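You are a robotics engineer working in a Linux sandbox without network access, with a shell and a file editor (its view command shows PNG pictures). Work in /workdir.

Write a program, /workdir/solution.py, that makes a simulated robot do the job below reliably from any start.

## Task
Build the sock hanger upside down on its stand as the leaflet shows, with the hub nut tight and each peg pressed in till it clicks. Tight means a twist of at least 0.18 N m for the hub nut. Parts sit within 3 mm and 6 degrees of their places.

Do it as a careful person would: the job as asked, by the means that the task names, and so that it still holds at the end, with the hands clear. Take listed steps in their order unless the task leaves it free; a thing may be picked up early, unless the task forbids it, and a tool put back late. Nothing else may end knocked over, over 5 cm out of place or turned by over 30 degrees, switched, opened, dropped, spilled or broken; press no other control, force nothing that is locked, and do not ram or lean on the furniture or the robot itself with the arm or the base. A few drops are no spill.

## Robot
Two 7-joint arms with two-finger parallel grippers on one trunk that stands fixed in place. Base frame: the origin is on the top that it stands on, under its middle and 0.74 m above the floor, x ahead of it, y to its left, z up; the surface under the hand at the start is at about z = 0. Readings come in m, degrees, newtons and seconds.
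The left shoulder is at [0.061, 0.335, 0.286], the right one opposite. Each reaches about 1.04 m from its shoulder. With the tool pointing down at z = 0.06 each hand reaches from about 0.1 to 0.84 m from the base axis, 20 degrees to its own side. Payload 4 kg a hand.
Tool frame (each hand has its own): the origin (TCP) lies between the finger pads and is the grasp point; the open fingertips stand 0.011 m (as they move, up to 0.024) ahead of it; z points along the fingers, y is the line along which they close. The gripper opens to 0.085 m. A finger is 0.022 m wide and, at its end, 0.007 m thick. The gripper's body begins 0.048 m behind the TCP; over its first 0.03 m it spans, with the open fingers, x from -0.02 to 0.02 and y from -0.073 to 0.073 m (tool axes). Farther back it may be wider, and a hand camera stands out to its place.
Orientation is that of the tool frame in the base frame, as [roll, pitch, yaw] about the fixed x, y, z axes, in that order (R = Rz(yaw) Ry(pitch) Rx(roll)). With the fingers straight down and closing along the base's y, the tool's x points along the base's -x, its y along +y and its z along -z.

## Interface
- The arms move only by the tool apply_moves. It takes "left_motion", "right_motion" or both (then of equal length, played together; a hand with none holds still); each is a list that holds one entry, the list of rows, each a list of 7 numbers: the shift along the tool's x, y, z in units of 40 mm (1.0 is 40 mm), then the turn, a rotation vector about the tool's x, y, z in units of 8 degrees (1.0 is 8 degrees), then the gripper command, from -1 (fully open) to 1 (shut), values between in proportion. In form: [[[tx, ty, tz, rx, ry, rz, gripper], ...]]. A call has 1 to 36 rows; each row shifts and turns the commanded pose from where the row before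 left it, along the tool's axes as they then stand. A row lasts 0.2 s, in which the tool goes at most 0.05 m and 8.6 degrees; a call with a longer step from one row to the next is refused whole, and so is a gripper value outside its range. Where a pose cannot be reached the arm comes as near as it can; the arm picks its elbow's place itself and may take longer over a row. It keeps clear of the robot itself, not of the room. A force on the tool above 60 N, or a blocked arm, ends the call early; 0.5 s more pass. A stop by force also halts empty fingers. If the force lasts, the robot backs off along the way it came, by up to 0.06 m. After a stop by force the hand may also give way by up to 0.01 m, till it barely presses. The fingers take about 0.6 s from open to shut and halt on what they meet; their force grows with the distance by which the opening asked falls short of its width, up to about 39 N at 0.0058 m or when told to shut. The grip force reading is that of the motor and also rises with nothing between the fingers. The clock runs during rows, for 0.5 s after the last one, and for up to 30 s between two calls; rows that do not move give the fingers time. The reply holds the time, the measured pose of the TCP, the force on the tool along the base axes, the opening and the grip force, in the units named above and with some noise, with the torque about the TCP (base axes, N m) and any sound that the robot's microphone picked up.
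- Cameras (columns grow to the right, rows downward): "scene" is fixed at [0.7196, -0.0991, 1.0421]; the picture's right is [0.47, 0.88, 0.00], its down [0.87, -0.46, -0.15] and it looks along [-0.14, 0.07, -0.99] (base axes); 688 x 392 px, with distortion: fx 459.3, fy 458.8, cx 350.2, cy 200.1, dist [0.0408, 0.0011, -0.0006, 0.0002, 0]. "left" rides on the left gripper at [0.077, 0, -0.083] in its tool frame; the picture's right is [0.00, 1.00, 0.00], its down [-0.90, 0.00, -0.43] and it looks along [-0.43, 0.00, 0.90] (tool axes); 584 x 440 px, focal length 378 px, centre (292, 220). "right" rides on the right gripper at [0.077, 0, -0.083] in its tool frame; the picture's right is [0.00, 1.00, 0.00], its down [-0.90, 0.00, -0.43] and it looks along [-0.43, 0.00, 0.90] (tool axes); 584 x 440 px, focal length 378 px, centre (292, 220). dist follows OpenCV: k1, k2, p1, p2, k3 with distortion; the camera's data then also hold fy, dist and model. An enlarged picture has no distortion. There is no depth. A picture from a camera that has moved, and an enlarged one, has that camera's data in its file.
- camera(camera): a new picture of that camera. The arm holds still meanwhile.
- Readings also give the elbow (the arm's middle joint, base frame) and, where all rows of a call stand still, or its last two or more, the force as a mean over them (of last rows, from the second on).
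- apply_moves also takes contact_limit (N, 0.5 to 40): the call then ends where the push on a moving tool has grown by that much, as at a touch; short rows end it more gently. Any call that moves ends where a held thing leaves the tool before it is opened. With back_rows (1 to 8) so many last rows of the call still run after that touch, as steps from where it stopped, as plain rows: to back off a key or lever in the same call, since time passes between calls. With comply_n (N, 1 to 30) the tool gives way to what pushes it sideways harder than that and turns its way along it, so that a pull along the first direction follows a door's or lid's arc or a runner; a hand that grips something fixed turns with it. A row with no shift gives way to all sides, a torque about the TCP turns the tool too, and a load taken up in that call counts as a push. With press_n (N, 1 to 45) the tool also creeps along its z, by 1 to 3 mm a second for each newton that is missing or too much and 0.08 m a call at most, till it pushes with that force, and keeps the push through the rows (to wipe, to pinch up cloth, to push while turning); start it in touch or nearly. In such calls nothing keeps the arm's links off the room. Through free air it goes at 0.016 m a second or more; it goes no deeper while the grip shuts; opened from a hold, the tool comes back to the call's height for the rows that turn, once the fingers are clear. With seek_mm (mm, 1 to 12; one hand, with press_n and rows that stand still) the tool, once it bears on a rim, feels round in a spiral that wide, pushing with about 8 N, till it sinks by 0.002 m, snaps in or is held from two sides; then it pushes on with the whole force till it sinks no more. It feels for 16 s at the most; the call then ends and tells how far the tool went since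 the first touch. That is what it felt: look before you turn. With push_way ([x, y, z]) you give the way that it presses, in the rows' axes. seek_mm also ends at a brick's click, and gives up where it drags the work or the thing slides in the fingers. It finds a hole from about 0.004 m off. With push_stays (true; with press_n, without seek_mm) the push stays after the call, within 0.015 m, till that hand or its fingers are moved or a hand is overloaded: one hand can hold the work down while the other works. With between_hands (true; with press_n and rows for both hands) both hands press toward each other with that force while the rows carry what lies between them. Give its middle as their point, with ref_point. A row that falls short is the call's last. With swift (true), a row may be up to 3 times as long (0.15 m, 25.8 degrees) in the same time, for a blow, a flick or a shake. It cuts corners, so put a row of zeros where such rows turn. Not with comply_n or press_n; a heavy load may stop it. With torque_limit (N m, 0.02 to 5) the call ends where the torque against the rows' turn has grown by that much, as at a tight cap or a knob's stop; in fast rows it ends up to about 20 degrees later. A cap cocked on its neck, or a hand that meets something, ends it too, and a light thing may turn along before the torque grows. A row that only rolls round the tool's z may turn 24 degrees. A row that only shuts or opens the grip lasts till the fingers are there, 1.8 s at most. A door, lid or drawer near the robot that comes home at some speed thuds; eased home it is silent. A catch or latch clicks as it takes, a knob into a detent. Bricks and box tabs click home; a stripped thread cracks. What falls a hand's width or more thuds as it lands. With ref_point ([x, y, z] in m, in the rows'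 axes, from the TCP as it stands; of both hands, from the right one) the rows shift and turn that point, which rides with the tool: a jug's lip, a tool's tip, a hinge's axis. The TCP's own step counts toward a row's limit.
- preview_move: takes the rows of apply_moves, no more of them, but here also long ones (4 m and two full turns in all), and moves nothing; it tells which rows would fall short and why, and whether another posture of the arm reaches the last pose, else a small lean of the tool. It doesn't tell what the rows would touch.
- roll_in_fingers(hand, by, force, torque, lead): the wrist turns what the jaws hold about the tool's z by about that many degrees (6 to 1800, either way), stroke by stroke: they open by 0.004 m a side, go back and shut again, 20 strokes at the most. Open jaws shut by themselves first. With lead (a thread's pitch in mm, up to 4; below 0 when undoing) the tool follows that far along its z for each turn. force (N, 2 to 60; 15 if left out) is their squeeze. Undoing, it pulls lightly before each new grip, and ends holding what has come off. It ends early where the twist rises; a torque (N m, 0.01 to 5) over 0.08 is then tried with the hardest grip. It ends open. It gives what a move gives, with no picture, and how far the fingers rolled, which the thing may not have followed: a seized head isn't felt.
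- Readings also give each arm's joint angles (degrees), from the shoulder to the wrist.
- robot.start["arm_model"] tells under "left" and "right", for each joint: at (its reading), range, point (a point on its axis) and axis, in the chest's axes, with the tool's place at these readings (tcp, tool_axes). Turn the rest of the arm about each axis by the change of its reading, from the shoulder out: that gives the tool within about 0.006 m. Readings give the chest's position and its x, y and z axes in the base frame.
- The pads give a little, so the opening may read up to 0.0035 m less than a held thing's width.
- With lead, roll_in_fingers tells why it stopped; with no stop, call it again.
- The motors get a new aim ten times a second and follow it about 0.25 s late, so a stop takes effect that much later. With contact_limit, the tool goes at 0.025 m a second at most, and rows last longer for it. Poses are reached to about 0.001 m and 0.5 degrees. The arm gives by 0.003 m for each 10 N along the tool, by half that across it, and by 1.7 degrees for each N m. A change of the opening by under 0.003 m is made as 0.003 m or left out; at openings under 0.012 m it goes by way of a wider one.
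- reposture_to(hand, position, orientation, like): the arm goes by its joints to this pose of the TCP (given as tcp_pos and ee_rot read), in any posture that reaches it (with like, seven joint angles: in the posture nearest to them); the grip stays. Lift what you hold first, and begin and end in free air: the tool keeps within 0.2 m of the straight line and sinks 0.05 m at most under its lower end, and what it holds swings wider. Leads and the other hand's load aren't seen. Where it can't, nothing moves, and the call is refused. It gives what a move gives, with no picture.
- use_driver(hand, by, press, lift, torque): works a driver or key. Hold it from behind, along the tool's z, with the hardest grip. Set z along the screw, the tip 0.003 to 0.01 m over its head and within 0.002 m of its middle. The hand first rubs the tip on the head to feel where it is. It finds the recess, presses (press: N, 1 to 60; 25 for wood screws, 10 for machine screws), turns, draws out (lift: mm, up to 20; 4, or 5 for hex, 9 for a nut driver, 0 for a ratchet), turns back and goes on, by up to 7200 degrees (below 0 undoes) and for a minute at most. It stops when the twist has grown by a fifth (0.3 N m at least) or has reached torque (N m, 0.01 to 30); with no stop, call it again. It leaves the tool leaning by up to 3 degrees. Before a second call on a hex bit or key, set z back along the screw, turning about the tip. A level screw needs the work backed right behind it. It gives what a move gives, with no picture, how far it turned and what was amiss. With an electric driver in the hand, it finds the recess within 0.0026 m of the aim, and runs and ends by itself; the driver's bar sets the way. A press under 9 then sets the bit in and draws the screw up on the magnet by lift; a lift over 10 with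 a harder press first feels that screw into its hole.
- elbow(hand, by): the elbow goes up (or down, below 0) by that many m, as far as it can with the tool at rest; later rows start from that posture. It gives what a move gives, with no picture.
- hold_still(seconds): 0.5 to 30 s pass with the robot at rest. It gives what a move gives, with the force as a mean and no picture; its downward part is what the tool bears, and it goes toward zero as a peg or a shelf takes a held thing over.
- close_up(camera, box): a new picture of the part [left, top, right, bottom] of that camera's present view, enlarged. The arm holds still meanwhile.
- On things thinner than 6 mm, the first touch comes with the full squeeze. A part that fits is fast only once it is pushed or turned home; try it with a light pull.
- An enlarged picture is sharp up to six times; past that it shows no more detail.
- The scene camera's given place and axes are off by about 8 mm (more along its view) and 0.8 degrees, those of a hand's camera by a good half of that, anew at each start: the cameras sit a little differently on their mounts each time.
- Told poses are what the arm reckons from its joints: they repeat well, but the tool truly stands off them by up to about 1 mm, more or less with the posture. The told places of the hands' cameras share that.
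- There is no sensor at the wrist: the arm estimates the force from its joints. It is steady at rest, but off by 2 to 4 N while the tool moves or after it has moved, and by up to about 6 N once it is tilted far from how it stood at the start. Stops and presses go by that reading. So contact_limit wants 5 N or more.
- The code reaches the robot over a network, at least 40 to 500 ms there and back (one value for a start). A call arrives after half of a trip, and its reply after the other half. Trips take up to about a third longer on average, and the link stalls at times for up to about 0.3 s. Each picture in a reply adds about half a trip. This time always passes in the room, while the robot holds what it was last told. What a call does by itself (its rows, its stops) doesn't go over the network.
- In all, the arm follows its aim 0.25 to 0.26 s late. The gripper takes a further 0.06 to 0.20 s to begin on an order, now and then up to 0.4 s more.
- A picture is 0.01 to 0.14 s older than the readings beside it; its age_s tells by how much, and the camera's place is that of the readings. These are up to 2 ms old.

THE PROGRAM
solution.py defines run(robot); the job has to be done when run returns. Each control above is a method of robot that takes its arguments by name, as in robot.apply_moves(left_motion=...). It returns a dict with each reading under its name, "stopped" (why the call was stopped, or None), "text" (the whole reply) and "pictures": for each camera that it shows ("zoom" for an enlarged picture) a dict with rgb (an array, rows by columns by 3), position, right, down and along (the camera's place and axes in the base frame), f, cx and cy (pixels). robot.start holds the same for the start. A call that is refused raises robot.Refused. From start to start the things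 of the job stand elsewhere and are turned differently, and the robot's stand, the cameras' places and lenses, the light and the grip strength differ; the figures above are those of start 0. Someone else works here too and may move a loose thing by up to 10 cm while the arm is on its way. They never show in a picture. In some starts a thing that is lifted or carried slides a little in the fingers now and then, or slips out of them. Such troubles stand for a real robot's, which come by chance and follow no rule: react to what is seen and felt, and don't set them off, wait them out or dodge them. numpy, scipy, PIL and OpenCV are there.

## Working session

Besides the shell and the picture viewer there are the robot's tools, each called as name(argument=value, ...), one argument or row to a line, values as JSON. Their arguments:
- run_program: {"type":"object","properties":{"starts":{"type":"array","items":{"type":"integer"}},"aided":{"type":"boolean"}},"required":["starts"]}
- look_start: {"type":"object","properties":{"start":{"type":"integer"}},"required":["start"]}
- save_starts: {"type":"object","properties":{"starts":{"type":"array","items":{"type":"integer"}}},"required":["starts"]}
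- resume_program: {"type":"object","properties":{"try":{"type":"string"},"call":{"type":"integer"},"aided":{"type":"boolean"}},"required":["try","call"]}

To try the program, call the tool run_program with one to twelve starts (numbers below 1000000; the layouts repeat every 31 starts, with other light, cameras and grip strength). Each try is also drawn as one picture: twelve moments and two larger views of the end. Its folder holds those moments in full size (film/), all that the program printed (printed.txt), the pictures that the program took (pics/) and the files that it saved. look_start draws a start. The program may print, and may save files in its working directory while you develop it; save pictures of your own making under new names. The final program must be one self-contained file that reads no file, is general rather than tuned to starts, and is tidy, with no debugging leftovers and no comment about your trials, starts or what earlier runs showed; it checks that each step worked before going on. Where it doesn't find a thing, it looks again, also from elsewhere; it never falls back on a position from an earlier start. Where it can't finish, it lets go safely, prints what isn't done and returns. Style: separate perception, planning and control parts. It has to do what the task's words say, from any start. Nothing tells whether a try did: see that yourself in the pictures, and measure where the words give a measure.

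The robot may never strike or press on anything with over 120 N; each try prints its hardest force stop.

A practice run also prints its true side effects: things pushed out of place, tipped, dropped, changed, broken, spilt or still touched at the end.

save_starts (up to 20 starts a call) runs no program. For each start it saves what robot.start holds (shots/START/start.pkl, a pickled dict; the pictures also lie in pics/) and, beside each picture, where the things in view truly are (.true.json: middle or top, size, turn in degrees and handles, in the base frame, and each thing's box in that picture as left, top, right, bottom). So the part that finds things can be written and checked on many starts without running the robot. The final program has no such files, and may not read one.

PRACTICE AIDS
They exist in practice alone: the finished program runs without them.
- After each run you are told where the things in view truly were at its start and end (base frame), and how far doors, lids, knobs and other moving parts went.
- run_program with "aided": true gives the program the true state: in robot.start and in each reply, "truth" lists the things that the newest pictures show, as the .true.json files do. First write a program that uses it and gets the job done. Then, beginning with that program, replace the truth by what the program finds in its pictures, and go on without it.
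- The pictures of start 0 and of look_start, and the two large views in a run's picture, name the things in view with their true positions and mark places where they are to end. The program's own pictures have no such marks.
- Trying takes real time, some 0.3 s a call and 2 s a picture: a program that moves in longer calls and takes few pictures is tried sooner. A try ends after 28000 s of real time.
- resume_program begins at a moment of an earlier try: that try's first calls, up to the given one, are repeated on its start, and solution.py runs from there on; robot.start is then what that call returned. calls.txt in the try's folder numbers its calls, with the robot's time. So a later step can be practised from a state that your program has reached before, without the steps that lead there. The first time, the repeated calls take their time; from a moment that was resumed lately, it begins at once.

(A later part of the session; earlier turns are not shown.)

View /workdir/pics/m.png

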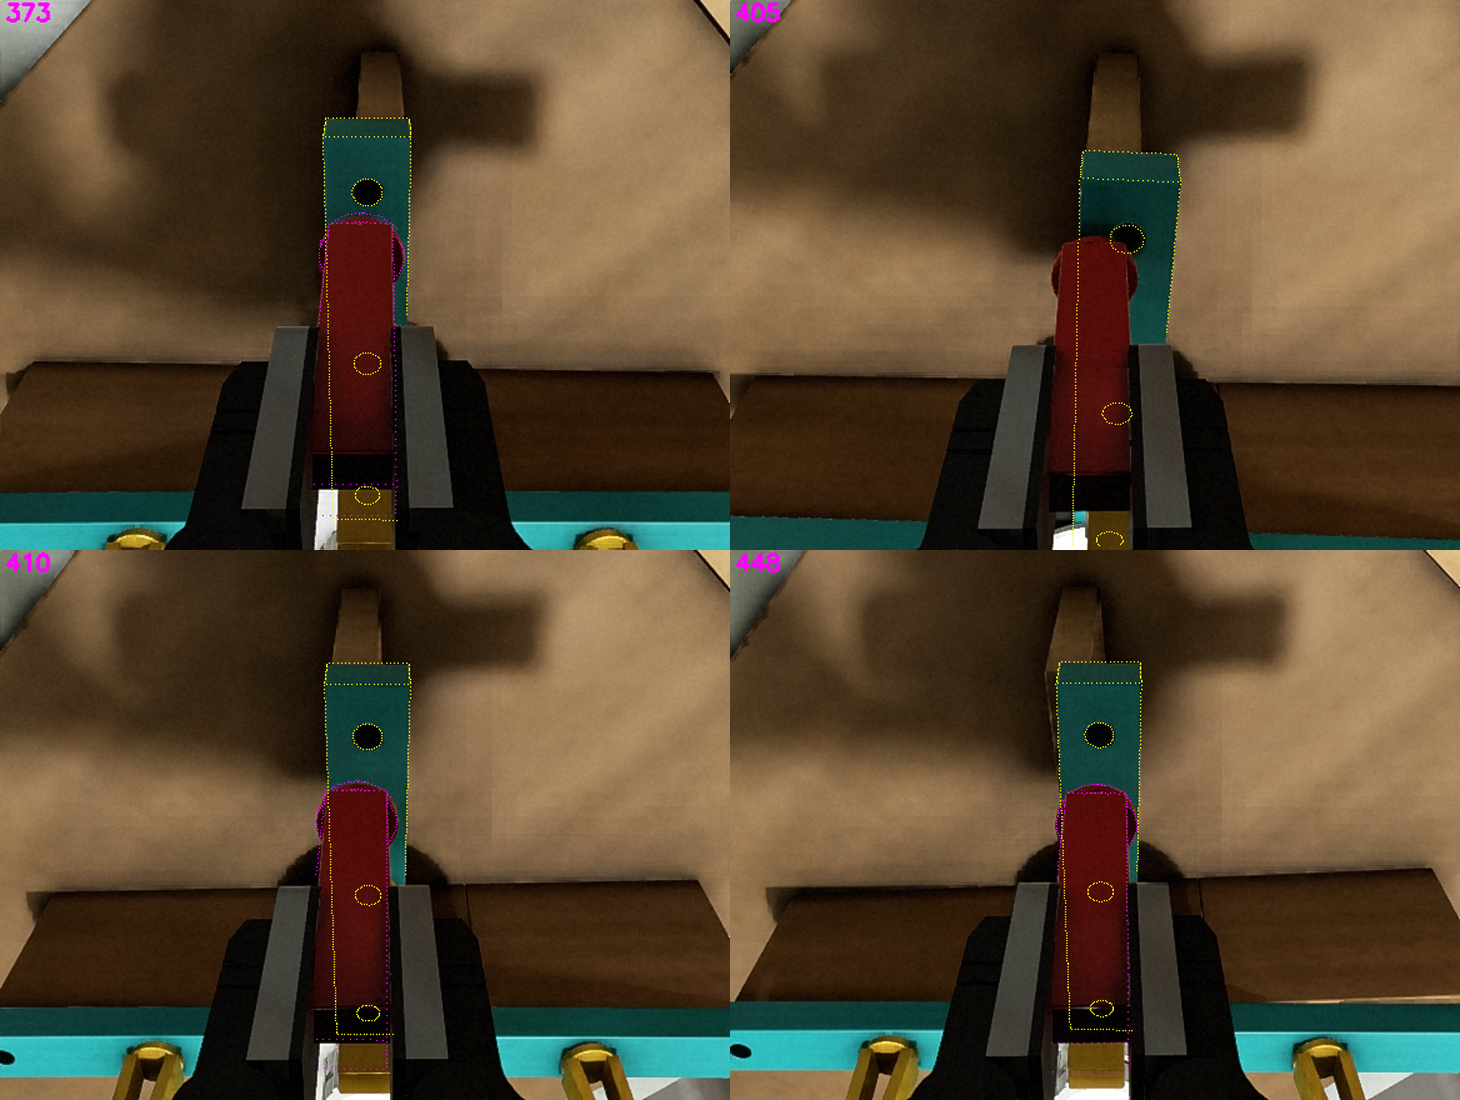

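```bash
cd /workdir; wc -l src/*.py; cat src/a_geometry.py src/b_models.py
```

```text
   230 src/a_geometry.py
   171 src/b_models.py
   431 src/c_perception.py
   426 src/d_planning.py
   232 src/e_control.py
   891 src/f_job.py
  2381 total
"""Build the sock hanger on its stand: four arms, the hub nut, four yellow and four red pegs.

Arms are laid on the hub pins and the nut is screwed down by one hand. Each peg is picked up
by one hand and passed to the other, which holds it end on and presses it in.

Parts of this file: geometry, models, perception, planning, control and the job itself.
Poses are 4 x 4 matrices; lengths are in m unless marked as mm; angles are in degrees.
"""
import itertools
from collections import deque
from contextlib import suppress
from dataclasses import dataclass, field
from functools import lru_cache

import cv2
import numpy as np
from scipy.ndimage import gaussian_filter1d
from scipy.optimize import least_squares
from scipy.spatial import ConvexHull
from scipy.spatial.transform import Rotation

# =============================================================================
# Geometry
# =============================================================================

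MM = 0.001
UP = np.array([0.0, 0.0, 1.0])
SAME = np.eye(4)


def unit(v):
    v = np.asarray(v, float)
    return v / np.maximum(np.linalg.norm(v, axis=-1, keepdims=True), 1e-12)


def pose(position=(0, 0, 0), axes=None):
    result = np.eye(4)
    result[:3, 3] = position
    if axes is not None:
        result[:3, :3] = axes
    return result


def shift(x=0.0, y=0.0, z=0.0):
    return pose((x, y, z))


def turn(axis, degrees):
    """Rotation about the x, y or z axis."""
    result = np.eye(4)
    i, j = {"x": (1, 2), "y": (2, 0), "z": (0, 1)}[axis]
    cos, sin = np.cos(np.radians(degrees)), np.sin(np.radians(degrees))
    result[[i, i, j, j], [i, j, i, j]] = cos, -sin, sin, cos
    return result


def twist(six):
    """Pose from a shift and a rotation vector in degrees."""
    return pose(six[:3], Rotation.from_rotvec(six[3:6], degrees=True).as_matrix())


def untwist(a):
    return np.concatenate([a[:3, 3], Rotation.from_matrix(a[:3, :3]).as_rotvec(degrees=True)])


def frame(position, z, x):
    """Pose with the given z axis and an x axis as near as can be to x."""
    z = unit(z)
    x = unit(np.asarray(x, float) - z * np.dot(x, z))
    return pose(position, np.column_stack([x, np.cross(z, x), z]))


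def inverse(a):
    return np.linalg.inv(a)


def apply(a, points):
    return np.asarray(points, float) @ a[:3, :3].T + a[:3, 3]


def heading(degrees):
    return np.array([np.cos(np.radians(degrees)), np.sin(np.radians(degrees)), 0.0])


def yaw_of(v):
    return float(np.degrees(np.arctan2(v[1], v[0])))


def wrap(degrees, period=360.0):
    return (degrees + period / 2) % period - period / 2


def flat_pose(position, yaw):
    return pose(position) @ turn("z", yaw)


def tool_down(position, yaw):
    return frame(position, -UP, heading(yaw))


def distance(a, b):
    return float(np.linalg.norm(a[:3, 3] - b[:3, 3]))


def spacing_on_plan(a, b):
    return float(np.linalg.norm(a[:2, 3] - b[:2, 3]))


def angle(a, b):
    """Degrees between the orientations of two poses."""
    return float(np.degrees(np.arccos(np.clip(((a[:3, :3] * b[:3, :3]).sum() - 1) / 2, -1, 1))))


def angle_between(u, v):
    return float(np.degrees(np.arccos(np.clip(unit(u) @ unit(v), -1, 1))))


def ramp(values, low, high):
    return np.clip((values - low) / (high - low), 0, 1)


def box(x0, x1, y0, y1, z0, z1):
    """Corners of a box given in mm."""
    return np.array(list(itertools.product((x0, x1), (y0, y1), (z0, z1))), float) * MM


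def lathe(*profile, x=0.0, y=0.0, sides=24):
    """Corners of a convex round body about an upright axis, from (radius, z) pairs in mm."""
    t = np.linspace(0, 2 * np.pi, sides, endpoint=False)
    return np.vstack([np.column_stack([x + r * np.cos(t), y + r * np.sin(t), np.full(sides, z)])
                      for r, z in profile]) * MM


def prism(half_width, *outline):
    """Corners of a body that extends along x, from (y, z) pairs in mm."""
    return np.array([(x, y, z) for x in (-half_width, half_width) for y, z in outline]) * MM


def fourfold(corners):
    return [apply(turn("z", 90 * k), corners) for k in range(4)]


def padded(tables):
    """Stacks tables of unequal length by repeating their rows."""
    length = max(len(table) for table in tables)
    return np.array([np.resize(table, (length, table.shape[1])) for table in tables])


class Solid:
    """A set of convex bodies, kept as corners and face planes."""

    def __init__(self, corners, planes=None):
        if planes is None:
            planes = [np.unique(ConvexHull(body).equations.round(7), axis=0) for body in corners]
        self.corners = corners if isinstance(corners, np.ndarray) else padded(corners)
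        self.planes = planes if isinstance(planes, np.ndarray) else padded(planes)

    @staticmethod
    def union(solids):
        return Solid([body for s in solids for body in s.corners], [body for s in solids for body in s.planes])

    def some(self, which):
        return Solid(self.corners[which], self.planes[which])

    def ranges(self, points):
        """For each body and point, a lower bound of their distance."""
        return (self.planes[..., :3] @ np.reshape(points, (-1, 3)).T + self.planes[..., 3:]).max(axis=1)

    def near(self, point, radius):
        return self.some(self.ranges(point)[:, 0] < radius)

    def at(self, place):
        normals = self.planes[..., :3] @ place[:3, :3].T
        offsets = self.planes[..., 3] - normals @ place[:3, 3]
        return Solid(apply(place, self.corners), np.dstack([normals, offsets]))

    def beyond(self, other):
        """For each pair of bodies, how far the other's lies outside the best face of this one's."""
        heights = self.planes[..., :3].reshape(-1, 3) @ other.corners.reshape(-1, 3).T
        heights = heights.reshape(self.planes.shape[:2] + other.corners.shape[:2]).min(axis=3)
        return (heights + self.planes[..., 3:]).max(axis=1)

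    def gap(self, other):
        """A lower bound of the distance between two solids; below 0 where they overlap."""
        if not len(self.corners):
            return np.inf
        return float(np.maximum(self.beyond(other), other.beyond(self).T).min())

    def hides(self, points, eye):
        """Which of the points lie behind or inside one of the bodies, as seen from eye."""
        normals = self.planes[..., :3]
        height = normals @ points.T + self.planes[..., 3:] + 0.1 * MM
        slope = normals @ (eye - points).T
        reach = -height / np.where(np.abs(slope) < 1e-12, 1e-12, slope)
        enter = np.where(slope < 0, reach, 0.0).max(axis=1)
        leave = np.where(slope >= 0, reach, 1.0).min(axis=1)
        return (np.maximum(enter, 0) < np.minimum(leave, 1)).any(axis=0)


class Shape:
    """The edges of convex bodies and of bores in them (x, y, z, radius in mm, and facing)."""

    def __init__(self, bodies, bores=(), spacing=1.0 * MM, outline_only=False):
        self.solid, self.spacing, self.outline_only, edges = Solid(bodies), spacing, outline_only, []
        for corners in bodies:
            hull = ConvexHull(corners)
            normals = hull.equations[:, :3]
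            for i, others in enumerate(hull.neighbors):
                for k, j in enumerate(others):
                    if j > i and normals[i] @ normals[j] < 0.9999:
                        a, b = corners[np.delete(hull.simplices[i], k)]
                        edges.append((a, b, normals[i], normals[j]))
        for x, y, z, radius, facing in bores:
            rim = lathe((radius, z), x=x, y=y, sides=16)
            edges += [(a, b, facing * UP, -facing * UP) for a, b in zip(rim, np.roll(rim, 1, axis=0))]
        self.starts, self.ends, self.normals_a, self.normals_b = np.transpose(edges, (1, 0, 2))

    def visible_edges(self, eye):
        """Points and directions along the outlines and sharp edges that show from eye."""
        ways = unit(eye - (self.starts + self.ends) / 2)
        cos_a, cos_b = (self.normals_a * ways).sum(1), (self.normals_b * ways).sum(1)
        smooth = ((self.normals_a * self.normals_b).sum(1) > 0.9) | self.outline_only
        shown = np.flatnonzero(np.where(smooth, cos_a * cos_b < 0, np.maximum(cos_a, cos_b) > 0.25))
        spans = self.ends[shown] - self.starts[shown]
        counts = np.ceil(np.linalg.norm(spans, axis=1) / self.spacing).astype(int)
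        which = np.repeat(np.arange(len(shown)), counts)
        share = (np.arange(len(which)) - (np.cumsum(counts) - counts)[which] + 0.5) / counts[which]
        points = self.starts[shown][which] + spans[which] * share[:, None]
        seen = ~self.solid.hides(points, eye)
        return points[seen], unit(spans)[which][seen]


# =============================================================================
# Models of the kit, of what stands around it and of the gripper (tables in mm)
# =============================================================================

# The board's origin is on the table under the hub; its x runs toward the two peg rails.
BOARD_TOP, STAND_TOP = 12 * MM, 76 * MM
SLAB = box(-350, 350, -165, 165, 0, 12)
RAILS = [box(x - 13, x + 13, -111, 134, 12, 23.5) for x in (185.3, 250.3)]
WALLS = [apply(turn("z", 45), wall) for wall in fourfold(box(36.3, 130, -6, 6, 12, 76))]
BOARD = Shape([SLAB] + RAILS + WALLS, spacing=5 * MM)
GROUND = Solid([box(-2000, 2000, -2000, 2000, -50, 0), SLAB] + RAILS)
STAND = Solid(WALLS + [lathe((radius, low), (radius, high), sides=8)
                       for radius, low, high in ((12, 12, 68), (38, 68, 87), (4.5, 76, 95.5))])
HUB_ON_BOARD = shift(z=STAND_TOP) @ turn("z", 45)
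HUB_PLAY = 4.9  # how far the hub can turn in its stand, either way

# The hub's origin is the middle of its disc's top; its x runs through a pin.
HUB = Shape([lathe((36, -4.5), (36, 0), sides=48), lathe((4, 0), (4, 18.5), (3, 19.5), sides=12)]
            + fourfold(box(10.7, 23.8, 10.7, 23.8, 0, 9.2))
            + fourfold(lathe((3, 0), (3, 10), (2, 11), x=21, sides=12)), spacing=1.5 * MM)

# The leaflet's origin is the middle of its lower edge; it leans back along its y.
SHEET_ON_LEAFLET = shift(z=4 * MM) @ turn("x", 60)
SHEET = apply(SHEET_ON_LEAFLET, box(-210, 210, 0, 300, -1, 0))
EASEL = Solid([np.vstack([SHEET, box(-210, 210, 0, 193, 0, 1)])])
PRINTED_STROKES = np.array([(77, 113, 175, 15), (175, 113, 77, 15), (-90, 43, 45, 75), (-55, 120, 7, 23),
                            (-93, 178, -7, 205), (-72, 218, -32, 165), (-201, 8, 201, 8), (-201, 140, 201, 140),
                            (-201, 8, -201, 271), (-100, 8, -100, 271), (201, 8, 201, 271)]) * MM

# An arm's x runs outward, from its pin hole to its middle and outer peg holes.
PIN_HOLE, MIDDLE_HOLE, OUTER_HOLE = -50.7, -3.6, 46.4
ARM_BODY = box(-60.5, 60.5, -10, 10, -6, 6)
ARM_ON_HUB = shift(x=(21 - PIN_HOLE) * MM, z=6 * MM)

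# The nut's origin is the middle of its underside.
NUT_ON_HUB, NUT_ON_STUD = shift(z=12 * MM), shift(z=19 * MM)
THREAD_PITCH_MM = 1.25

# A peg's z runs from its jaws to its stem; its flat flanks face along y.
PEG_HALF_LENGTH, PEG_COLLAR, PEG_STEM = 33.5 * MM, 24.4 * MM, 9.1 * MM
PEG_WEDGE = 15 * MM  # across its sloping faces
PEG_BODY = np.array([(sx * half, sy * 6.05, z) for half, z in ((3.1, -33.5), (5.75, -22.9), (8, 21.4))
                     for sx in (-1, 1) for sy in (-1, 1)]) * MM
PEG_BODIES = [PEG_BODY, lathe((8.25, 21.4), (8.25, 24.4)), lathe((2.9, 24.4), (2.9, 32.7), (2.1, 33.5), sides=16)]
STANDING_PEG = Shape(PEG_BODIES[:2], outline_only=True)


@dataclass(frozen=True, eq=False)
class Kind:
    """A kind of part.

    footprint: length and width of its patch of colour from above.
    lies: its resting poses in a level frame at that patch's middle, x along its length.
    grips: tool poses in its own frame with which it can be fitted, the best first.
    width: its width between the jaws in such a grip.
    leeway: how far (m, degrees) a hold may be from such a grip.
    """

    name: str
    count: int
    shape: Shape
    solid: Solid
    footprint: tuple
    lies: tuple
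    grips: tuple
    width: float
    leeway: tuple


def peg_kind(name):
    return Kind(name, 4, Shape(PEG_BODIES),
                Solid([PEG_BODY, lathe((8.4, 21.4), (8.4, 24.4), sides=8), box(-2.9, 2.9, -2.9, 2.9, 24.4, 33.5)]),
                footprint=(61 * MM, 13 * MM),
                lies=tuple(turn("z", end) @ turn("y", 87) @ turn("z", roll) @ shift(z=2 * MM)
                           for end in (0, 180) for roll in (0, 90)),
                grips=tuple(shift(z=depth * MM) @ turn("z", flip)
                            for depth in (-33.5, -27, -37.5, -41.5, -20, -8) for flip in (0, 180)),
                width=12.1 * MM, leeway=(12 * MM, 20))


ARM = Kind("arm", 4, Shape([ARM_BODY], [(x, 0, 6, 3.55, 1) for x in (PIN_HOLE, MIDDLE_HOLE, OUTER_HOLE)]),
           Solid([ARM_BODY]), footprint=(121 * MM, 20 * MM), lies=(SAME, turn("z", 180), turn("x", 90)),
           grips=tuple(tool_down((x * MM, 0, 20.5 * MM), 180) for x in (0, 12, -8)),
           width=20 * MM, leeway=(10 * MM, 18))
NUT = Kind("hub nut", 1,
           Shape([lathe((29, 0), (29, 2.2), sides=48), lathe((14, 2.2), (14, 19), (12, 21), sides=32)]),
           Solid([lathe((30, 0), (30, 2.2), sides=8), lathe((14.5, 2.2), (14.5, 21), sides=8)]),
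           footprint=(58 * MM, 58 * MM), lies=(shift(z=-6 * MM), turn("x", 180) @ shift(z=-13 * MM)),
           grips=tuple(tool_down((0, 0, 28.5 * MM), yaw) for yaw in range(0, 360, 45)),
           width=28 * MM, leeway=(2 * MM, 4))
YELLOW_PEG, RED_PEG = peg_kind("yellow peg"), peg_kind("red peg")
KINDS = (ARM, NUT, YELLOW_PEG, RED_PEG)
PEG_HOLES = {YELLOW_PEG: MIDDLE_HOLE * MM, RED_PEG: OUTER_HOLE * MM}


@dataclass(eq=False)
class Part:
    kind: Kind
    pose: np.ndarray
    score: float = 1.0

    def solid(self):
        return self.kind.solid.at(self.pose)

    def level_frame(self):
        """A level frame at the part's middle, x along its length."""
        place = self.pose @ inverse(self.kind.lies[0])
        return flat_pose(place[:3, 3], yaw_of(place[:3, 0]))


@dataclass(eq=False)
class Load:
    """A part between the jaws: its pose in the tool's frame and the width at which it is held."""

    kind: Kind
    in_hand: np.ndarray
    width: float


def arm_seat(hub, index):
    return hub @ turn("z", 90 * index) @ ARM_ON_HUB


def peg_seat(arm, kind):
    return arm @ shift(x=PEG_HOLES[kind], z=6 * MM + PEG_COLLAR) @ turn("x", 180)


def seat_on(hub, kind, index):
    """Where a part belongs in the finished hanger."""
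    if kind is NUT:
        return hub @ NUT_ON_HUB
    return arm_seat(hub, index) if kind is ARM else peg_seat(arm_seat(hub, index), kind)


HANGER = Solid.union([kind.solid.at(seat_on(SAME, kind, index)) for kind in KINDS for index in range(kind.count)])
CROSS = Shape([apply(arm_seat(SAME, index), ARM_BODY) for index in range(4)], spacing=2 * MM)

TRUNK = Solid([lathe((75, 0), (75, 500), sides=8)])
FULL_OPENING = 85 * MM
CAMERA_ON_TOOL = pose((0.077, 0, -0.083), np.column_stack([(0, 1, 0), (-0.9027, 0, -0.4303), (-0.4303, 0, 0.9027)]))
FINGERS = slice(10)


def fingertip(opening):
    """How far the fingertips stand ahead of the TCP."""
    return float(np.sqrt((57.5 * MM) ** 2 - (opening / 2 - 5.5 * MM) ** 2)) - 32.8 * MM


def gripper(opening):
    return gripper_for_mm(round(opening / MM))


@lru_cache(maxsize=None)
def gripper_for_mm(opening):
    """The fingers with their links, then the gripper's body, the wrist and the camera."""
    y, z = opening / 2, fingertip(opening * MM) / MM
    crank = np.radians(33.8) - np.arcsin((y - 5) / 57.1)
    knee_y, knee_z = 30.6 + 31.8 * np.cos(crank), -83.4 + 31.8 * np.sin(crank)
    one_side = [prism(11, (y, z), (y + 7, z), (y + 7, z - 38), (y, z - 38)),
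                prism(10, (y + 7, z - 5.5), (y + 11, z - 5.5), (y + 14, z - 9), (y + 14, z - 38), (y + 7, z - 38)),
                prism(13.5, (y + 2, z - 38), (y + 14, z - 36), (y + 30, z - 46), (y + 32, z - 56), (y + 2, z - 50)),
                prism(13.5, (y + 20, z - 50), (y + 32, z - 49), (knee_y + 8, knee_z), (knee_y, knee_z - 8),
                      (knee_y - 8, knee_z)),
                prism(19.5, (y + 2, z - 40), (y + 13, z - 42), (19, -78), (7, -78))]
    return Solid([body * [1, side, 1] for body in one_side for side in (1, -1)]
                 + [box(-20, 20, -37, 37, -98, -48), box(-14, 14, -62, 62, -92, -72),
                    lathe((43, -140), (43, -94), sides=8), box(-56, -30, -21, 21, -121, -81),
                    lathe((60, -360), (46, -140), sides=8), box(35, 86, -47, 47, -165, -140),
                    box(40, 98, -25, 25, -120, -78)])
```

```bash
cd /workdir; cat src/c_perception.py
```

```text
# =============================================================================
# Perception
# =============================================================================

class View:
    """A picture, its camera, and the fingers that stand in it."""

    def __init__(self, picture, correction=SAME, opening=None):
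        self.tones = picture["rgb"].astype(np.float32)
        axes = np.column_stack([picture[key] for key in ("right", "down", "along")])
        self.told = pose(picture["position"], Rotation.from_matrix(axes).as_matrix())
        self.pose = self.told @ correction
        self.focal = np.array([picture["f"], picture.get("fy", picture["f"])])
        self.centre = np.array([picture["cx"], picture["cy"]]) - 0.5
        self.dist = np.array(picture.get("dist", np.zeros(5)), float)
        self.tool = self.told @ inverse(CAMERA_ON_TOOL)
        self.fingers = [] if opening is None else [gripper(opening).some(FINGERS).at(self.tool)]

    @property
    def eye(self):
        return self.pose[:3, 3]

    def pixels(self, local):
        """Pixels of points given in the camera's axes."""
        x, y = np.moveaxis(local[..., :2] / np.maximum(local[..., 2:], 0.01), -1, 0)
        k1, k2, p1, p2, k3 = self.dist
        r2 = x * x + y * y
        radial = 1 + r2 * (k1 + r2 * (k2 + r2 * k3))
        return np.stack([x * radial + 2 * p1 * x * y + p2 * (r2 + 2 * x * x),
                         y * radial + p1 * (r2 + 2 * y * y) + 2 * p2 * x * y], axis=-1) * self.focal + self.centre

    def project(self, points):
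        return self.pixels(apply(inverse(self.pose), points))

    def contains(self, pixels, margin=0):
        size = np.array(self.tones.shape[1::-1])
        return ((pixels >= margin) & (pixels <= size - 1 - margin)).all(axis=-1)

    def shows(self, points, hidden_by=()):
        points = np.reshape(points, (-1, 3))
        seen = self.contains(self.project(points), 3)
        for solid in self.fingers + list(hidden_by):
            seen &= ~solid.hides(points, self.eye)
        return seen

    def open_area(self, hidden_by):
        """Mask of the picture: 1 where none of the solids stands in the way."""
        mask = np.ones(self.tones.shape[:2], np.float32)
        for solid in self.fingers + list(hidden_by):
            for corners in self.project(solid.corners):
                cv2.fillConvexPoly(mask, cv2.convexHull(np.clip(corners, -1e4, 1e4).astype(np.int32)), 0)
        return mask


def sample(image, pixels):
    """Values of an image at a two-dimensional table of pixels; 0 outside it."""
    return cv2.remap(image, pixels.astype(np.float32), None, cv2.INTER_LINEAR)


class Plan:
    """A level rectangle of the room, drawn to scale from one view."""

    def __init__(self, view, place, half_length, half_width, step):
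        self.place, self.step = place @ shift(-half_length, -half_width), step
        columns, rows = np.meshgrid(np.arange(0, 2 * half_length, step), np.arange(0, 2 * half_width, step))
        self.pixels = view.project(apply(self.place, np.dstack([columns, rows, np.zeros_like(rows)])))

    def draw(self, image):
        return sample(image, self.pixels)

    def pose_at(self, row, column, yaw=0.0):
        return self.place @ shift(column * self.step, row * self.step) @ turn("z", yaw)


# ----- Fitting models to the edges in pictures -----

def find_edges(view, pixels, normals, reach):
    """Offset along each normal of the clearest colour step within reach (px), and its strength."""
    blur = max(0.8, reach / 10)
    half = int(reach + 3 * blur) + 1
    steps = np.arange(-half, half + 1)
    along = normals[:, ::-1] * [1, -1]
    limit = np.array(view.tones.shape[1::-1]) - 1
    profile = np.mean([sample(view.tones, np.clip((pixels + along * side * blur)[:, None]
                                                  + normals[:, None] * steps[:, None], 0, limit))
                       for side in (-1.5, -0.5, 0.5, 1.5)], axis=0)
    slope = gaussian_filter1d(profile, blur, axis=1, order=1) * blur * 2.5 / (profile.mean(axis=1, keepdims=True) + 30)
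    grey = slope.mean(axis=2, keepdims=True)
    strength = np.sqrt(grey[..., 0] ** 2 + 3 * ((slope - grey) ** 2).sum(axis=2))
    inner, offsets = strength[:, 1:-1], steps[1:-1]
    peak = (inner >= strength[:, :-2]) & (inner >= strength[:, 2:]) & (np.abs(offsets) <= reach)
    best = (np.sqrt(inner) * np.exp(-0.5 * (offsets / reach) ** 2) * peak).argmax(axis=1)
    rows = np.arange(len(best))
    before, at, after = (strength[rows, best + k] for k in range(3))
    fine = np.clip(0.5 * (before - after) / np.minimum(before - 2 * at + after, -1e-9), -0.5, 0.5)
    return offsets[best] + fine, at * peak[rows, best]


class Sight:
    """The edges of one shape as they should show in one view, and the picture's edges near them."""

    def __init__(self, view, shape, hidden_by=()):
        self.view, self.shape, self.hidden_by = view, shape, hidden_by

    def lay_out(self, local):
        """Takes the shape's pose in the camera's axes; returns the pixels of its edges."""
        points, ways = self.shape.visible_edges(inverse(local)[:3, 3])
        seen = self.view.shows(apply(self.view.pose @ local, points), self.hidden_by)
        self.points = points[seen]
        pixels = self.view.pixels(apply(local, self.points))
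        ahead = self.view.pixels(apply(local, self.points + ways[seen] * 0.1 * MM))
        self.normals = unit(ahead - pixels)[:, ::-1] * [1, -1]
        return pixels

    def match(self, local, reach):
        pixels = self.lay_out(local)
        self.found, self.strength, self.slack = pixels, np.zeros(0), np.zeros(0)
        if len(pixels):
            reach = float(np.clip(reach * self.view.focal[0] / max(local[2, 3], 0.05), 2.0, 80.0))
            offsets, self.strength = find_edges(self.view, pixels, self.normals, reach)
            self.found, self.slack = pixels + self.normals * offsets[:, None], np.full(len(pixels), reach / 4)

    def misses(self, local):
        return ((self.view.pixels(apply(local, self.points)) - self.found) * self.normals).sum(axis=1)


def fit_edges(sights, locals_of, spread, reaches):
    """Finds the parameters, about 0 within spread, that bring the shapes onto their edges.

    locals_of gives each shape's pose in its camera's axes; reaches (mm) narrow the search step
    by step. Returns the parameters and the share of the expected edges that were found.
    """
    spread = np.asarray(spread, float)
    x = np.zeros(len(spread))

    def misses(values):
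        return np.concatenate([sight.misses(local) for sight, local in zip(sights, locals_of(values))])

    for reach in reaches:
        for sight, local in zip(sights, locals_of(x)):
            sight.match(local, reach * MM)
        strength = np.concatenate([sight.strength for sight in sights])
        slack = np.concatenate([sight.slack for sight in sights])
        if len(strength) < 25:
            return x, 0.0
        base = misses(x)
        slopes = np.column_stack([(misses(x + way * spread * 1e-3) - base) / 1e-3 for way in np.eye(len(x))])
        trust, step = np.minimum(strength / 0.25, 1) ** 2 / (4 * slack) ** 2, np.zeros(len(x))
        for leniency in (4, 2, 1.4, 1, 1, 1):
            weights = trust / (1 + ((base + slopes @ step) / (slack * leniency)) ** 2) ** 2
            step = -np.linalg.solve(slopes.T @ (slopes * weights[:, None]) + np.eye(len(x)),
                                    slopes.T @ (weights * base) + x / spread)
        x = x + step * spread
    return x, float(((np.abs(misses(x)) < 2 * slack) * np.minimum(strength / 0.15, 1)).mean())


FAR, NEAR, FINE = (20, 14, 10, 7, 5, 4, 3), (6, 4.5, 3, 2, 1.5, 1, 0.7, 0.5), (3, 2, 1.5, 1, 0.7, 0.5, 0.5)


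def fit_pose(views, shape, guess, spread, reaches=FINE, hidden_by=(), axes=None):
    """Fits a pose near guess. spread holds three shifts (mm) and three turns, along the given
    axes or else the shape's own. Returns the pose and its score."""
    about = guess if axes is None else pose(guess[:3, 3], axes[:3, :3])
    rest = inverse(about) @ guess
    lefts = [inverse(view.pose) @ about for view in views]
    x, score = fit_edges([Sight(view, shape, hidden_by) for view in views],
                         lambda values: [left @ twist(values) @ rest for left in lefts],
                         np.maximum(spread, 1e-3) * [MM, MM, MM, 1, 1, 1], reaches)
    return about @ twist(x) @ rest, score


def search_pose(view, shape, guess, half_range, step, yaws=(0,), hidden_by=()):
    """Of the level shifts and turns of guess, the one whose edges the picture supports best."""
    local = inverse(view.pose) @ guess
    sight = Sight(view, shape, hidden_by)
    if not len(sight.lay_out(local)):
        return guess
    blur = max(1.0, 0.6 * step * view.focal[0] / local[2, 3])
    smooth = cv2.GaussianBlur(np.log(view.tones + 20), (0, 0), blur)
    slope_x, slope_y = (cv2.Sobel(smooth, cv2.CV_32F, *order, scale=blur / 3.2) for order in ((1, 0), (0, 1)))
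    offsets = np.arange(-half_range, half_range + step / 2, step)
    shifts = np.array(list(itertools.product(offsets, offsets, [0.0])))
    best, best_support = guess, -1.0
    for yaw in yaws:
        pixels = view.project(apply(guess @ turn("z", yaw), sight.points) + shifts[:, None])
        across = sample(slope_x, pixels) * sight.normals[:, :1] + sample(slope_y, pixels) * sight.normals[:, 1:]
        support = np.sqrt(np.minimum(np.linalg.norm(across, axis=2), 0.6)).mean(axis=1)
        if support.max() > best_support:
            best, best_support = pose(shifts[support.argmax()]) @ guess @ turn("z", yaw), support.max()
    return best


# ----- The board, the leaflet and the cameras' true places -----

def bar_kernel(length, width, border, yaw, step):
    """Filter for a turned rectangle: the means over it and over a border round it."""
    half = int(np.hypot(length / 2 + border, width / 2 + border) / step) + 1
    y, x = np.mgrid[-half:half + 1, -half:half + 1] * step
    cos, sin = heading(yaw)[:2]
    outside = np.maximum(np.abs(x * cos + y * sin) - length / 2, np.abs(y * cos - x * sin) - width / 2)
    inner = ramp(outside, step / 2, -step / 2)
    outer = ramp(outside, border + step / 2, border - step / 2) - inner
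    return (inner / inner.sum()).astype(np.float32), (outer / outer.sum()).astype(np.float32)


def find_board(view):
    """The brown board on the pale table, from the scene camera. Returns its pose and score."""
    plan = Plan(view, shift(0.5, 0, BOARD_TOP), 0.7, 0.8, 8 * MM)
    warmth = plan.draw(np.log((view.tones[..., 0] + 8) / (view.tones[..., 1] + 8)).clip(-0.1, 0.4))
    best, best_support = None, -1.0
    for yaw in range(0, 180, 3):
        inner, outer = bar_kernel(0.70, 0.33, 0.03, yaw, plan.step)
        support = cv2.filter2D(warmth, -1, inner - outer, borderType=cv2.BORDER_CONSTANT)
        if support.max() > best_support:
            best, best_support = plan.pose_at(*np.unravel_index(support.argmax(), support.shape), yaw), support.max()
    return max((fit_pose([view], BOARD, best @ shift(z=-BOARD_TOP) @ turn("z", flip), (15, 15, 12, 0.7, 0.7, 3), FAR)
                for flip in (0, 180)), key=lambda fit: fit[1])


def find_leaflet(view, board):
    """The printed sheet that leans behind the board. Returns its pose and score."""
    light = np.log(view.tones.mean(axis=2) + 20)
    paper = cv2.morphologyEx(light, cv2.MORPH_CLOSE, np.ones((9, 9), np.uint8))
    ink = ramp(paper - light, 0.04, 0.5) * ramp(paper - np.percentile(light, 80), -0.9, -0.5)
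    ink = (ink * view.open_area([BOARD.solid.at(board)])).astype(np.float32)
    strokes = np.linspace(PRINTED_STROKES[:, :2], PRINTED_STROKES[:, 2:], 14).reshape(-1, 2)
    strokes = apply(SHEET_ON_LEAFLET, np.column_stack([strokes, np.zeros(len(strokes))]))

    def best_of(places, blur):
        evidence = cv2.GaussianBlur(ink, (0, 0), blur) - cv2.GaussianBlur(ink, (0, 0), 4 * blur)
        support = sample(evidence, view.project([apply(place, strokes) for place in places])).mean(axis=1)
        return places[support.argmax()], float(support.max())

    rough, _ = best_of([board @ turn("z", side) @ flat_pose((x, y, 0), yaw) for side in (0, 180)
                        for yaw in range(-15, 16, 3) for x in np.arange(-0.25, 0.25, 0.012)
                        for y in np.arange(0.165, 0.32, 0.012)], 2.0)
    steps = np.arange(-0.012, 0.013, 0.003)
    return best_of([rough @ flat_pose((x, y, 0), yaw) for x in steps for y in steps for yaw in range(-3, 4)], 1.0)


def rough_calibration(views, board):
    """The camera's sideways shift on its mount and the board's pose, from where the hub shows in each view."""
    hub = board @ HUB_ON_BOARD
    seen = [view.project(search_pose(view, HUB, hub, 40 * MM, 2 * MM)[:3, 3]) for view in views]

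    def misses(x):
        cameras, middle = [view.told @ shift(*x[:2]) for view in views], hub[:3, 3] + (*x[2:], 0)
        return np.ravel(views[0].pixels(np.array([apply(inverse(camera), middle) for camera in cameras])) - seen)

    x = least_squares(misses, np.zeros(4), x_scale=MM, loss="cauchy", f_scale=6.0).x
    return shift(*x[:2]), shift(*x[2:]) @ board


def calibrate(views, board):
    """Fits a hand camera's place on its mount to several views of the stand.

    Returns the camera's correction, the poses of board and hub, and the score.
    """
    mount, board = rough_calibration(views, board)
    sights = [Sight(view, shape) for view in views for shape in (BOARD, HUB)]
    lefts = [inverse(view.told) for view in views]

    def unpack(x):
        placed = board @ flat_pose(x[6:9], x[9])
        return mount @ twist(x[:6]), placed, placed @ HUB_ON_BOARD @ flat_pose((x[10], x[11], 0), x[12])

    def locals_of(x):
        correction, *placed = unpack(x)
        return [inverse(correction) @ left @ place for left in lefts for place in placed]

    spread = [5 * MM] * 3 + [0.6] * 3 + [6 * MM, 6 * MM, 3 * MM, 1.0] + [0.5 * MM, 0.5 * MM, 2.0]
    x, score = fit_edges(sights, locals_of, spread, (16, 12, 9, 6, 4, 3, 2, 1.5, 1, 0.7))
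    return (*unpack(x), score)


# ----- Loose parts -----

def colour_maps(tones, on_board):
    """For each kind of part, how much each pixel has its colour, from 0 to 1.

    The lit wood of the board serves to take out the colour cast of light and camera.
    """
    chroma, brightness = -np.diff(np.log(tones + 6), axis=2), tones.max(axis=2)
    wood = chroma[on_board & (brightness > 100)]
    if len(wood) > 500:
        chroma = chroma - np.median(wood, axis=0) + np.float32((0.35, 0.5))
    warm, sunny, lit = chroma[..., 0], chroma[..., 1], ramp(brightness, 22, 36)
    golden = sunny + 0.14 * ramp(brightness, 190, 250)
    return {ARM: lit * ramp(warm, -0.04, -0.2) * ramp(sunny, 0.55, 0.4),
            NUT: ramp(brightness, 60, 100) * ramp(np.hypot(warm - 0.12, sunny - 0.17), 0.28, 0.18),
            YELLOW_PEG: lit * ramp(golden - 1.9 * warm, 0.08, 0.22) * ramp(golden, 0.38, 0.5) * ramp(warm, -0.1, 0),
            RED_PEG: lit * ramp(warm - sunny, 0.12, 0.35) * ramp(sunny, 0.6, 0.45)}


def find_bars(patch, footprint, step):
    """Rectangles of the given size in a map of one colour, as (row, column, yaw, support)."""
    length, width = np.divide(footprint, step)
    _, labels, stats, _ = cv2.connectedComponentsWithStats((patch > 0.4).astype(np.uint8))
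    patch = patch * ((stats[labels, cv2.CC_STAT_AREA] < 6 * length * width) | (labels == 0))
    yaws = range(0, 180, 6)
    supports = np.array([cv2.filter2D(patch, -1, inner - 0.5 * outer, borderType=cv2.BORDER_CONSTANT)
                         for inner, outer in (bar_kernel(*footprint, 5 * MM, yaw, step) for yaw in yaws)])
    best = supports.max(axis=0)
    peaks = np.argwhere((best > 0.33) & (best >= cv2.dilate(best, np.ones((3, 3)))))
    unclaimed, bars = patch.copy(), []
    for row, column in sorted(peaks, key=lambda peak: -best[tuple(peak)]):
        yaw = yaws[supports[:, row, column].argmax()]
        outline = cv2.boxPoints(((float(column), float(row)), (length + 2, width + 1), yaw)).round().astype(np.int32)
        inside = cv2.fillConvexPoly(np.zeros(patch.shape, np.uint8), outline, 1) > 0
        if unclaimed[inside].sum() > 0.6 * patch[inside].sum():
            bars.append((row, column, yaw, float(best[row, column])))
            unclaimed[inside] = 0
    return bars


def find_discs(patch, tones, usable, step):
    """White discs of the nut's size, lighter than what lies round them, as (row, column, yaw, support)."""
    half = int(34 * MM / step)
    y, x = np.mgrid[-half:half + 1, -half:half + 1] * step
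    radius = np.hypot(x, y) + 1e-9
    disc = (radius < 26 * MM) / np.float32((radius < 26 * MM).sum())
    light = cv2.GaussianBlur(np.log(tones[..., 2] + 20), (0, 0), 0.8)
    slope_x, slope_y = (cv2.Sobel(light, cv2.CV_32F, *order) for order in ((1, 0), (0, 1)))
    weight = cv2.erode(usable, np.ones((5, 5))) / (np.hypot(slope_x, slope_y) + 0.15)
    rims = []
    for yaw in range(0, 360, 45):
        arc = np.exp(-0.5 * ((radius - 29 * MM) / (1.5 * MM)) ** 2)
        arc *= np.abs(wrap(np.degrees(np.arctan2(y, x)) - yaw)) <= 22.5
        cos, sin = heading(yaw)[:2]
        rims.append(-cv2.filter2D((slope_x * cos + slope_y * sin) * weight, -1, arc / arc.sum()))
    support = np.sort(rims, axis=0)[1:5].mean(axis=0) * ramp(cv2.filter2D(patch, -1, disc), 0.4, 0.8)
    peaks = (support > 0.45) & (support >= cv2.dilate(support, np.ones((half, half))))
    return [(row, column, 0.0, float(support[row, column])) for row, column in np.argwhere(peaks)]


def find_parts(view, board, hidden_by, fitted=(), level=19 * MM):
    """Rough places of the loose parts in a view, taken to have their middles on the given level."""
    plan = Plan(view, board @ shift(y=0.04, z=level), 0.52, 0.3, 2 * MM)
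    tones = plan.draw(cv2.GaussianBlur(view.tones, (0, 0), max(0.5, 0.6 * MM * view.focal[0] / view.eye[2])))
    usable = plan.draw(view.open_area(hidden_by))
    on_board = plan.draw(view.open_area([Solid([SLAB]).at(board)])) < 0.5
    parts = []
    for kind, colour in colour_maps(tones, on_board & (usable > 0.5)).items():
        patch = colour * usable * plan.draw(view.open_area([part.solid() for part in fitted if part.kind is kind]))
        if kind is NUT:
            hits = find_discs(patch, tones, usable, plan.step)
        else:
            hits = find_bars(patch, kind.footprint, plan.step)
        parts += [Part(kind, plan.pose_at(*place) @ kind.lies[0], support) for *place, support in hits]
    return parts


def free_fall(solid, ground):
    """How far a solid could drop; below 0 where it is sunk into the ground."""
    gap = ground.gap(solid)
    if gap < -3 * MM:
        return gap
    for drop in np.arange(3, 20, 3) * MM:
        lowered = ground.gap(solid.at(shift(z=-drop)))
        if lowered < min(gap, 0) - 1 * MM:
            return drop + lowered
    return 18 * MM


def locate(views, rough, ground, hidden_by=()):
    """Tries the ways in which a roughly placed part may lie, fits the best and sets it on the ground."""
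    kind, level, eye = rough.kind, rough.level_frame(), views[0].eye
    ground = ground.near(level[:3, 3], 0.15)
    # A peg is so slim that its size in the picture tells its height only roughly.
    doubt = 10 * MM if kind in PEG_HOLES else 4 * MM

    def lifted(place, rise):
        return pose((place[:3, 3] - eye) * rise / (place[2, 3] - eye[2])) @ place

    slides = [slide for slide in sorted(range(-48, 49, 8), key=abs) if abs(slide) * MM < 0.4 * kind.footprint[0]]
    rounds = [[lifted(level @ shift(x=slide * MM), rise * MM) for rise in (0, -11)] for slide in slides]
    rounds.insert(1, [lifted(level, -2 * MM) @ turn(axis, tip) for axis in "xy" for tip in (15, -15)])
    best, best_merit = rough.pose, -1.0
    for places in rounds:
        for place, lie in itertools.product(places, kind.lies):
            fitted, score = fit_pose(views, kind.shape, place @ lie, (4, 4, 4, 8, 8, 6), NEAR, hidden_by, level)
            fall = free_fall(kind.solid.at(fitted), ground)
            merit = score - 0.7 * ramp(fall, -4 * MM, -12 * MM) - 0.4 * ramp(fall, doubt, doubt + 8 * MM)
            if merit > best_merit:
                best, best_merit = fitted, merit
        if best_merit > (0.9 if kind is ARM else 0.74):
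            break
    best, score = fit_pose(views, kind.shape, best, (3, 3, 3, 6, 6, 6), FINE, hidden_by)
    fall = free_fall(kind.solid.at(best), ground)
    return Part(kind, lifted(best, -fall) if -6 * MM < fall < doubt + 3 * MM else best, score)


def fit_load(view, tool, load):
    """Where a held part sits in the jaws, allowing for its having slid. Returns the load and its score."""
    def edge_count(place):
        return len(Sight(view, load.kind.shape).lay_out(inverse(view.pose) @ place))

    enough_edges = 0.75 * edge_count(tool @ load.in_hand) + 1
    pads = shift(z=fingertip(load.width) - 6 * MM)
    slides = [(0, 0, 0)] + [(x, z, 0) for x in (0, -4, 4) for z in (0, 5, -5)]
    slides += itertools.product((0, -8, 8), (0, 8, -8), (-12, 12, -26, 26))
    best, best_score = load.in_hand, -1.0
    for count, (x, z, pitch) in enumerate(slides):
        guess = pads @ shift(x=x * MM, z=z * MM) @ turn("y", pitch) @ inverse(pads) @ load.in_hand
        fitted, score = fit_pose([view], load.kind.shape, tool @ guess, (3, 0.8, 3, 1, 6, 1),
                                 NEAR if count else FINE, axes=tool)
        score *= min(edge_count(fitted) / enough_edges, 1)
        if score > best_score + 0.04:
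            best, best_score = inverse(tool) @ fitted, score
        if count and best_score > 0.64:
            break
    return Load(load.kind, best, load.width), best_score


def fit_standing_peg(view, kind, seat, hidden_by):
    """A peg that stands in its hole, in which it may have turned and may lean."""
    foot = seat @ shift(z=PEG_COLLAR + PEG_STEM / 2)
    sight, rest = Sight(view, STANDING_PEG, hidden_by), inverse(foot) @ seat
    best = Part(kind, seat, -1.0)
    for count, lean in enumerate(sorted(itertools.product(range(-20, 21, 5), repeat=2), key=np.linalg.norm)):
        leaning = foot @ twist([0, 0, 0, *lean, 0])
        local = inverse(view.pose) @ leaning
        x, score = fit_edges([sight], lambda values: [local @ twist(values) @ rest],
                             [1 * MM, 1 * MM, 2 * MM, 3, 3, 10], NEAR[1:])
        if score > best.score:
            best = Part(kind, leaning @ twist(x) @ rest, score)
        if count >= 4 and best.score > 0.7:
            break
    return best
```

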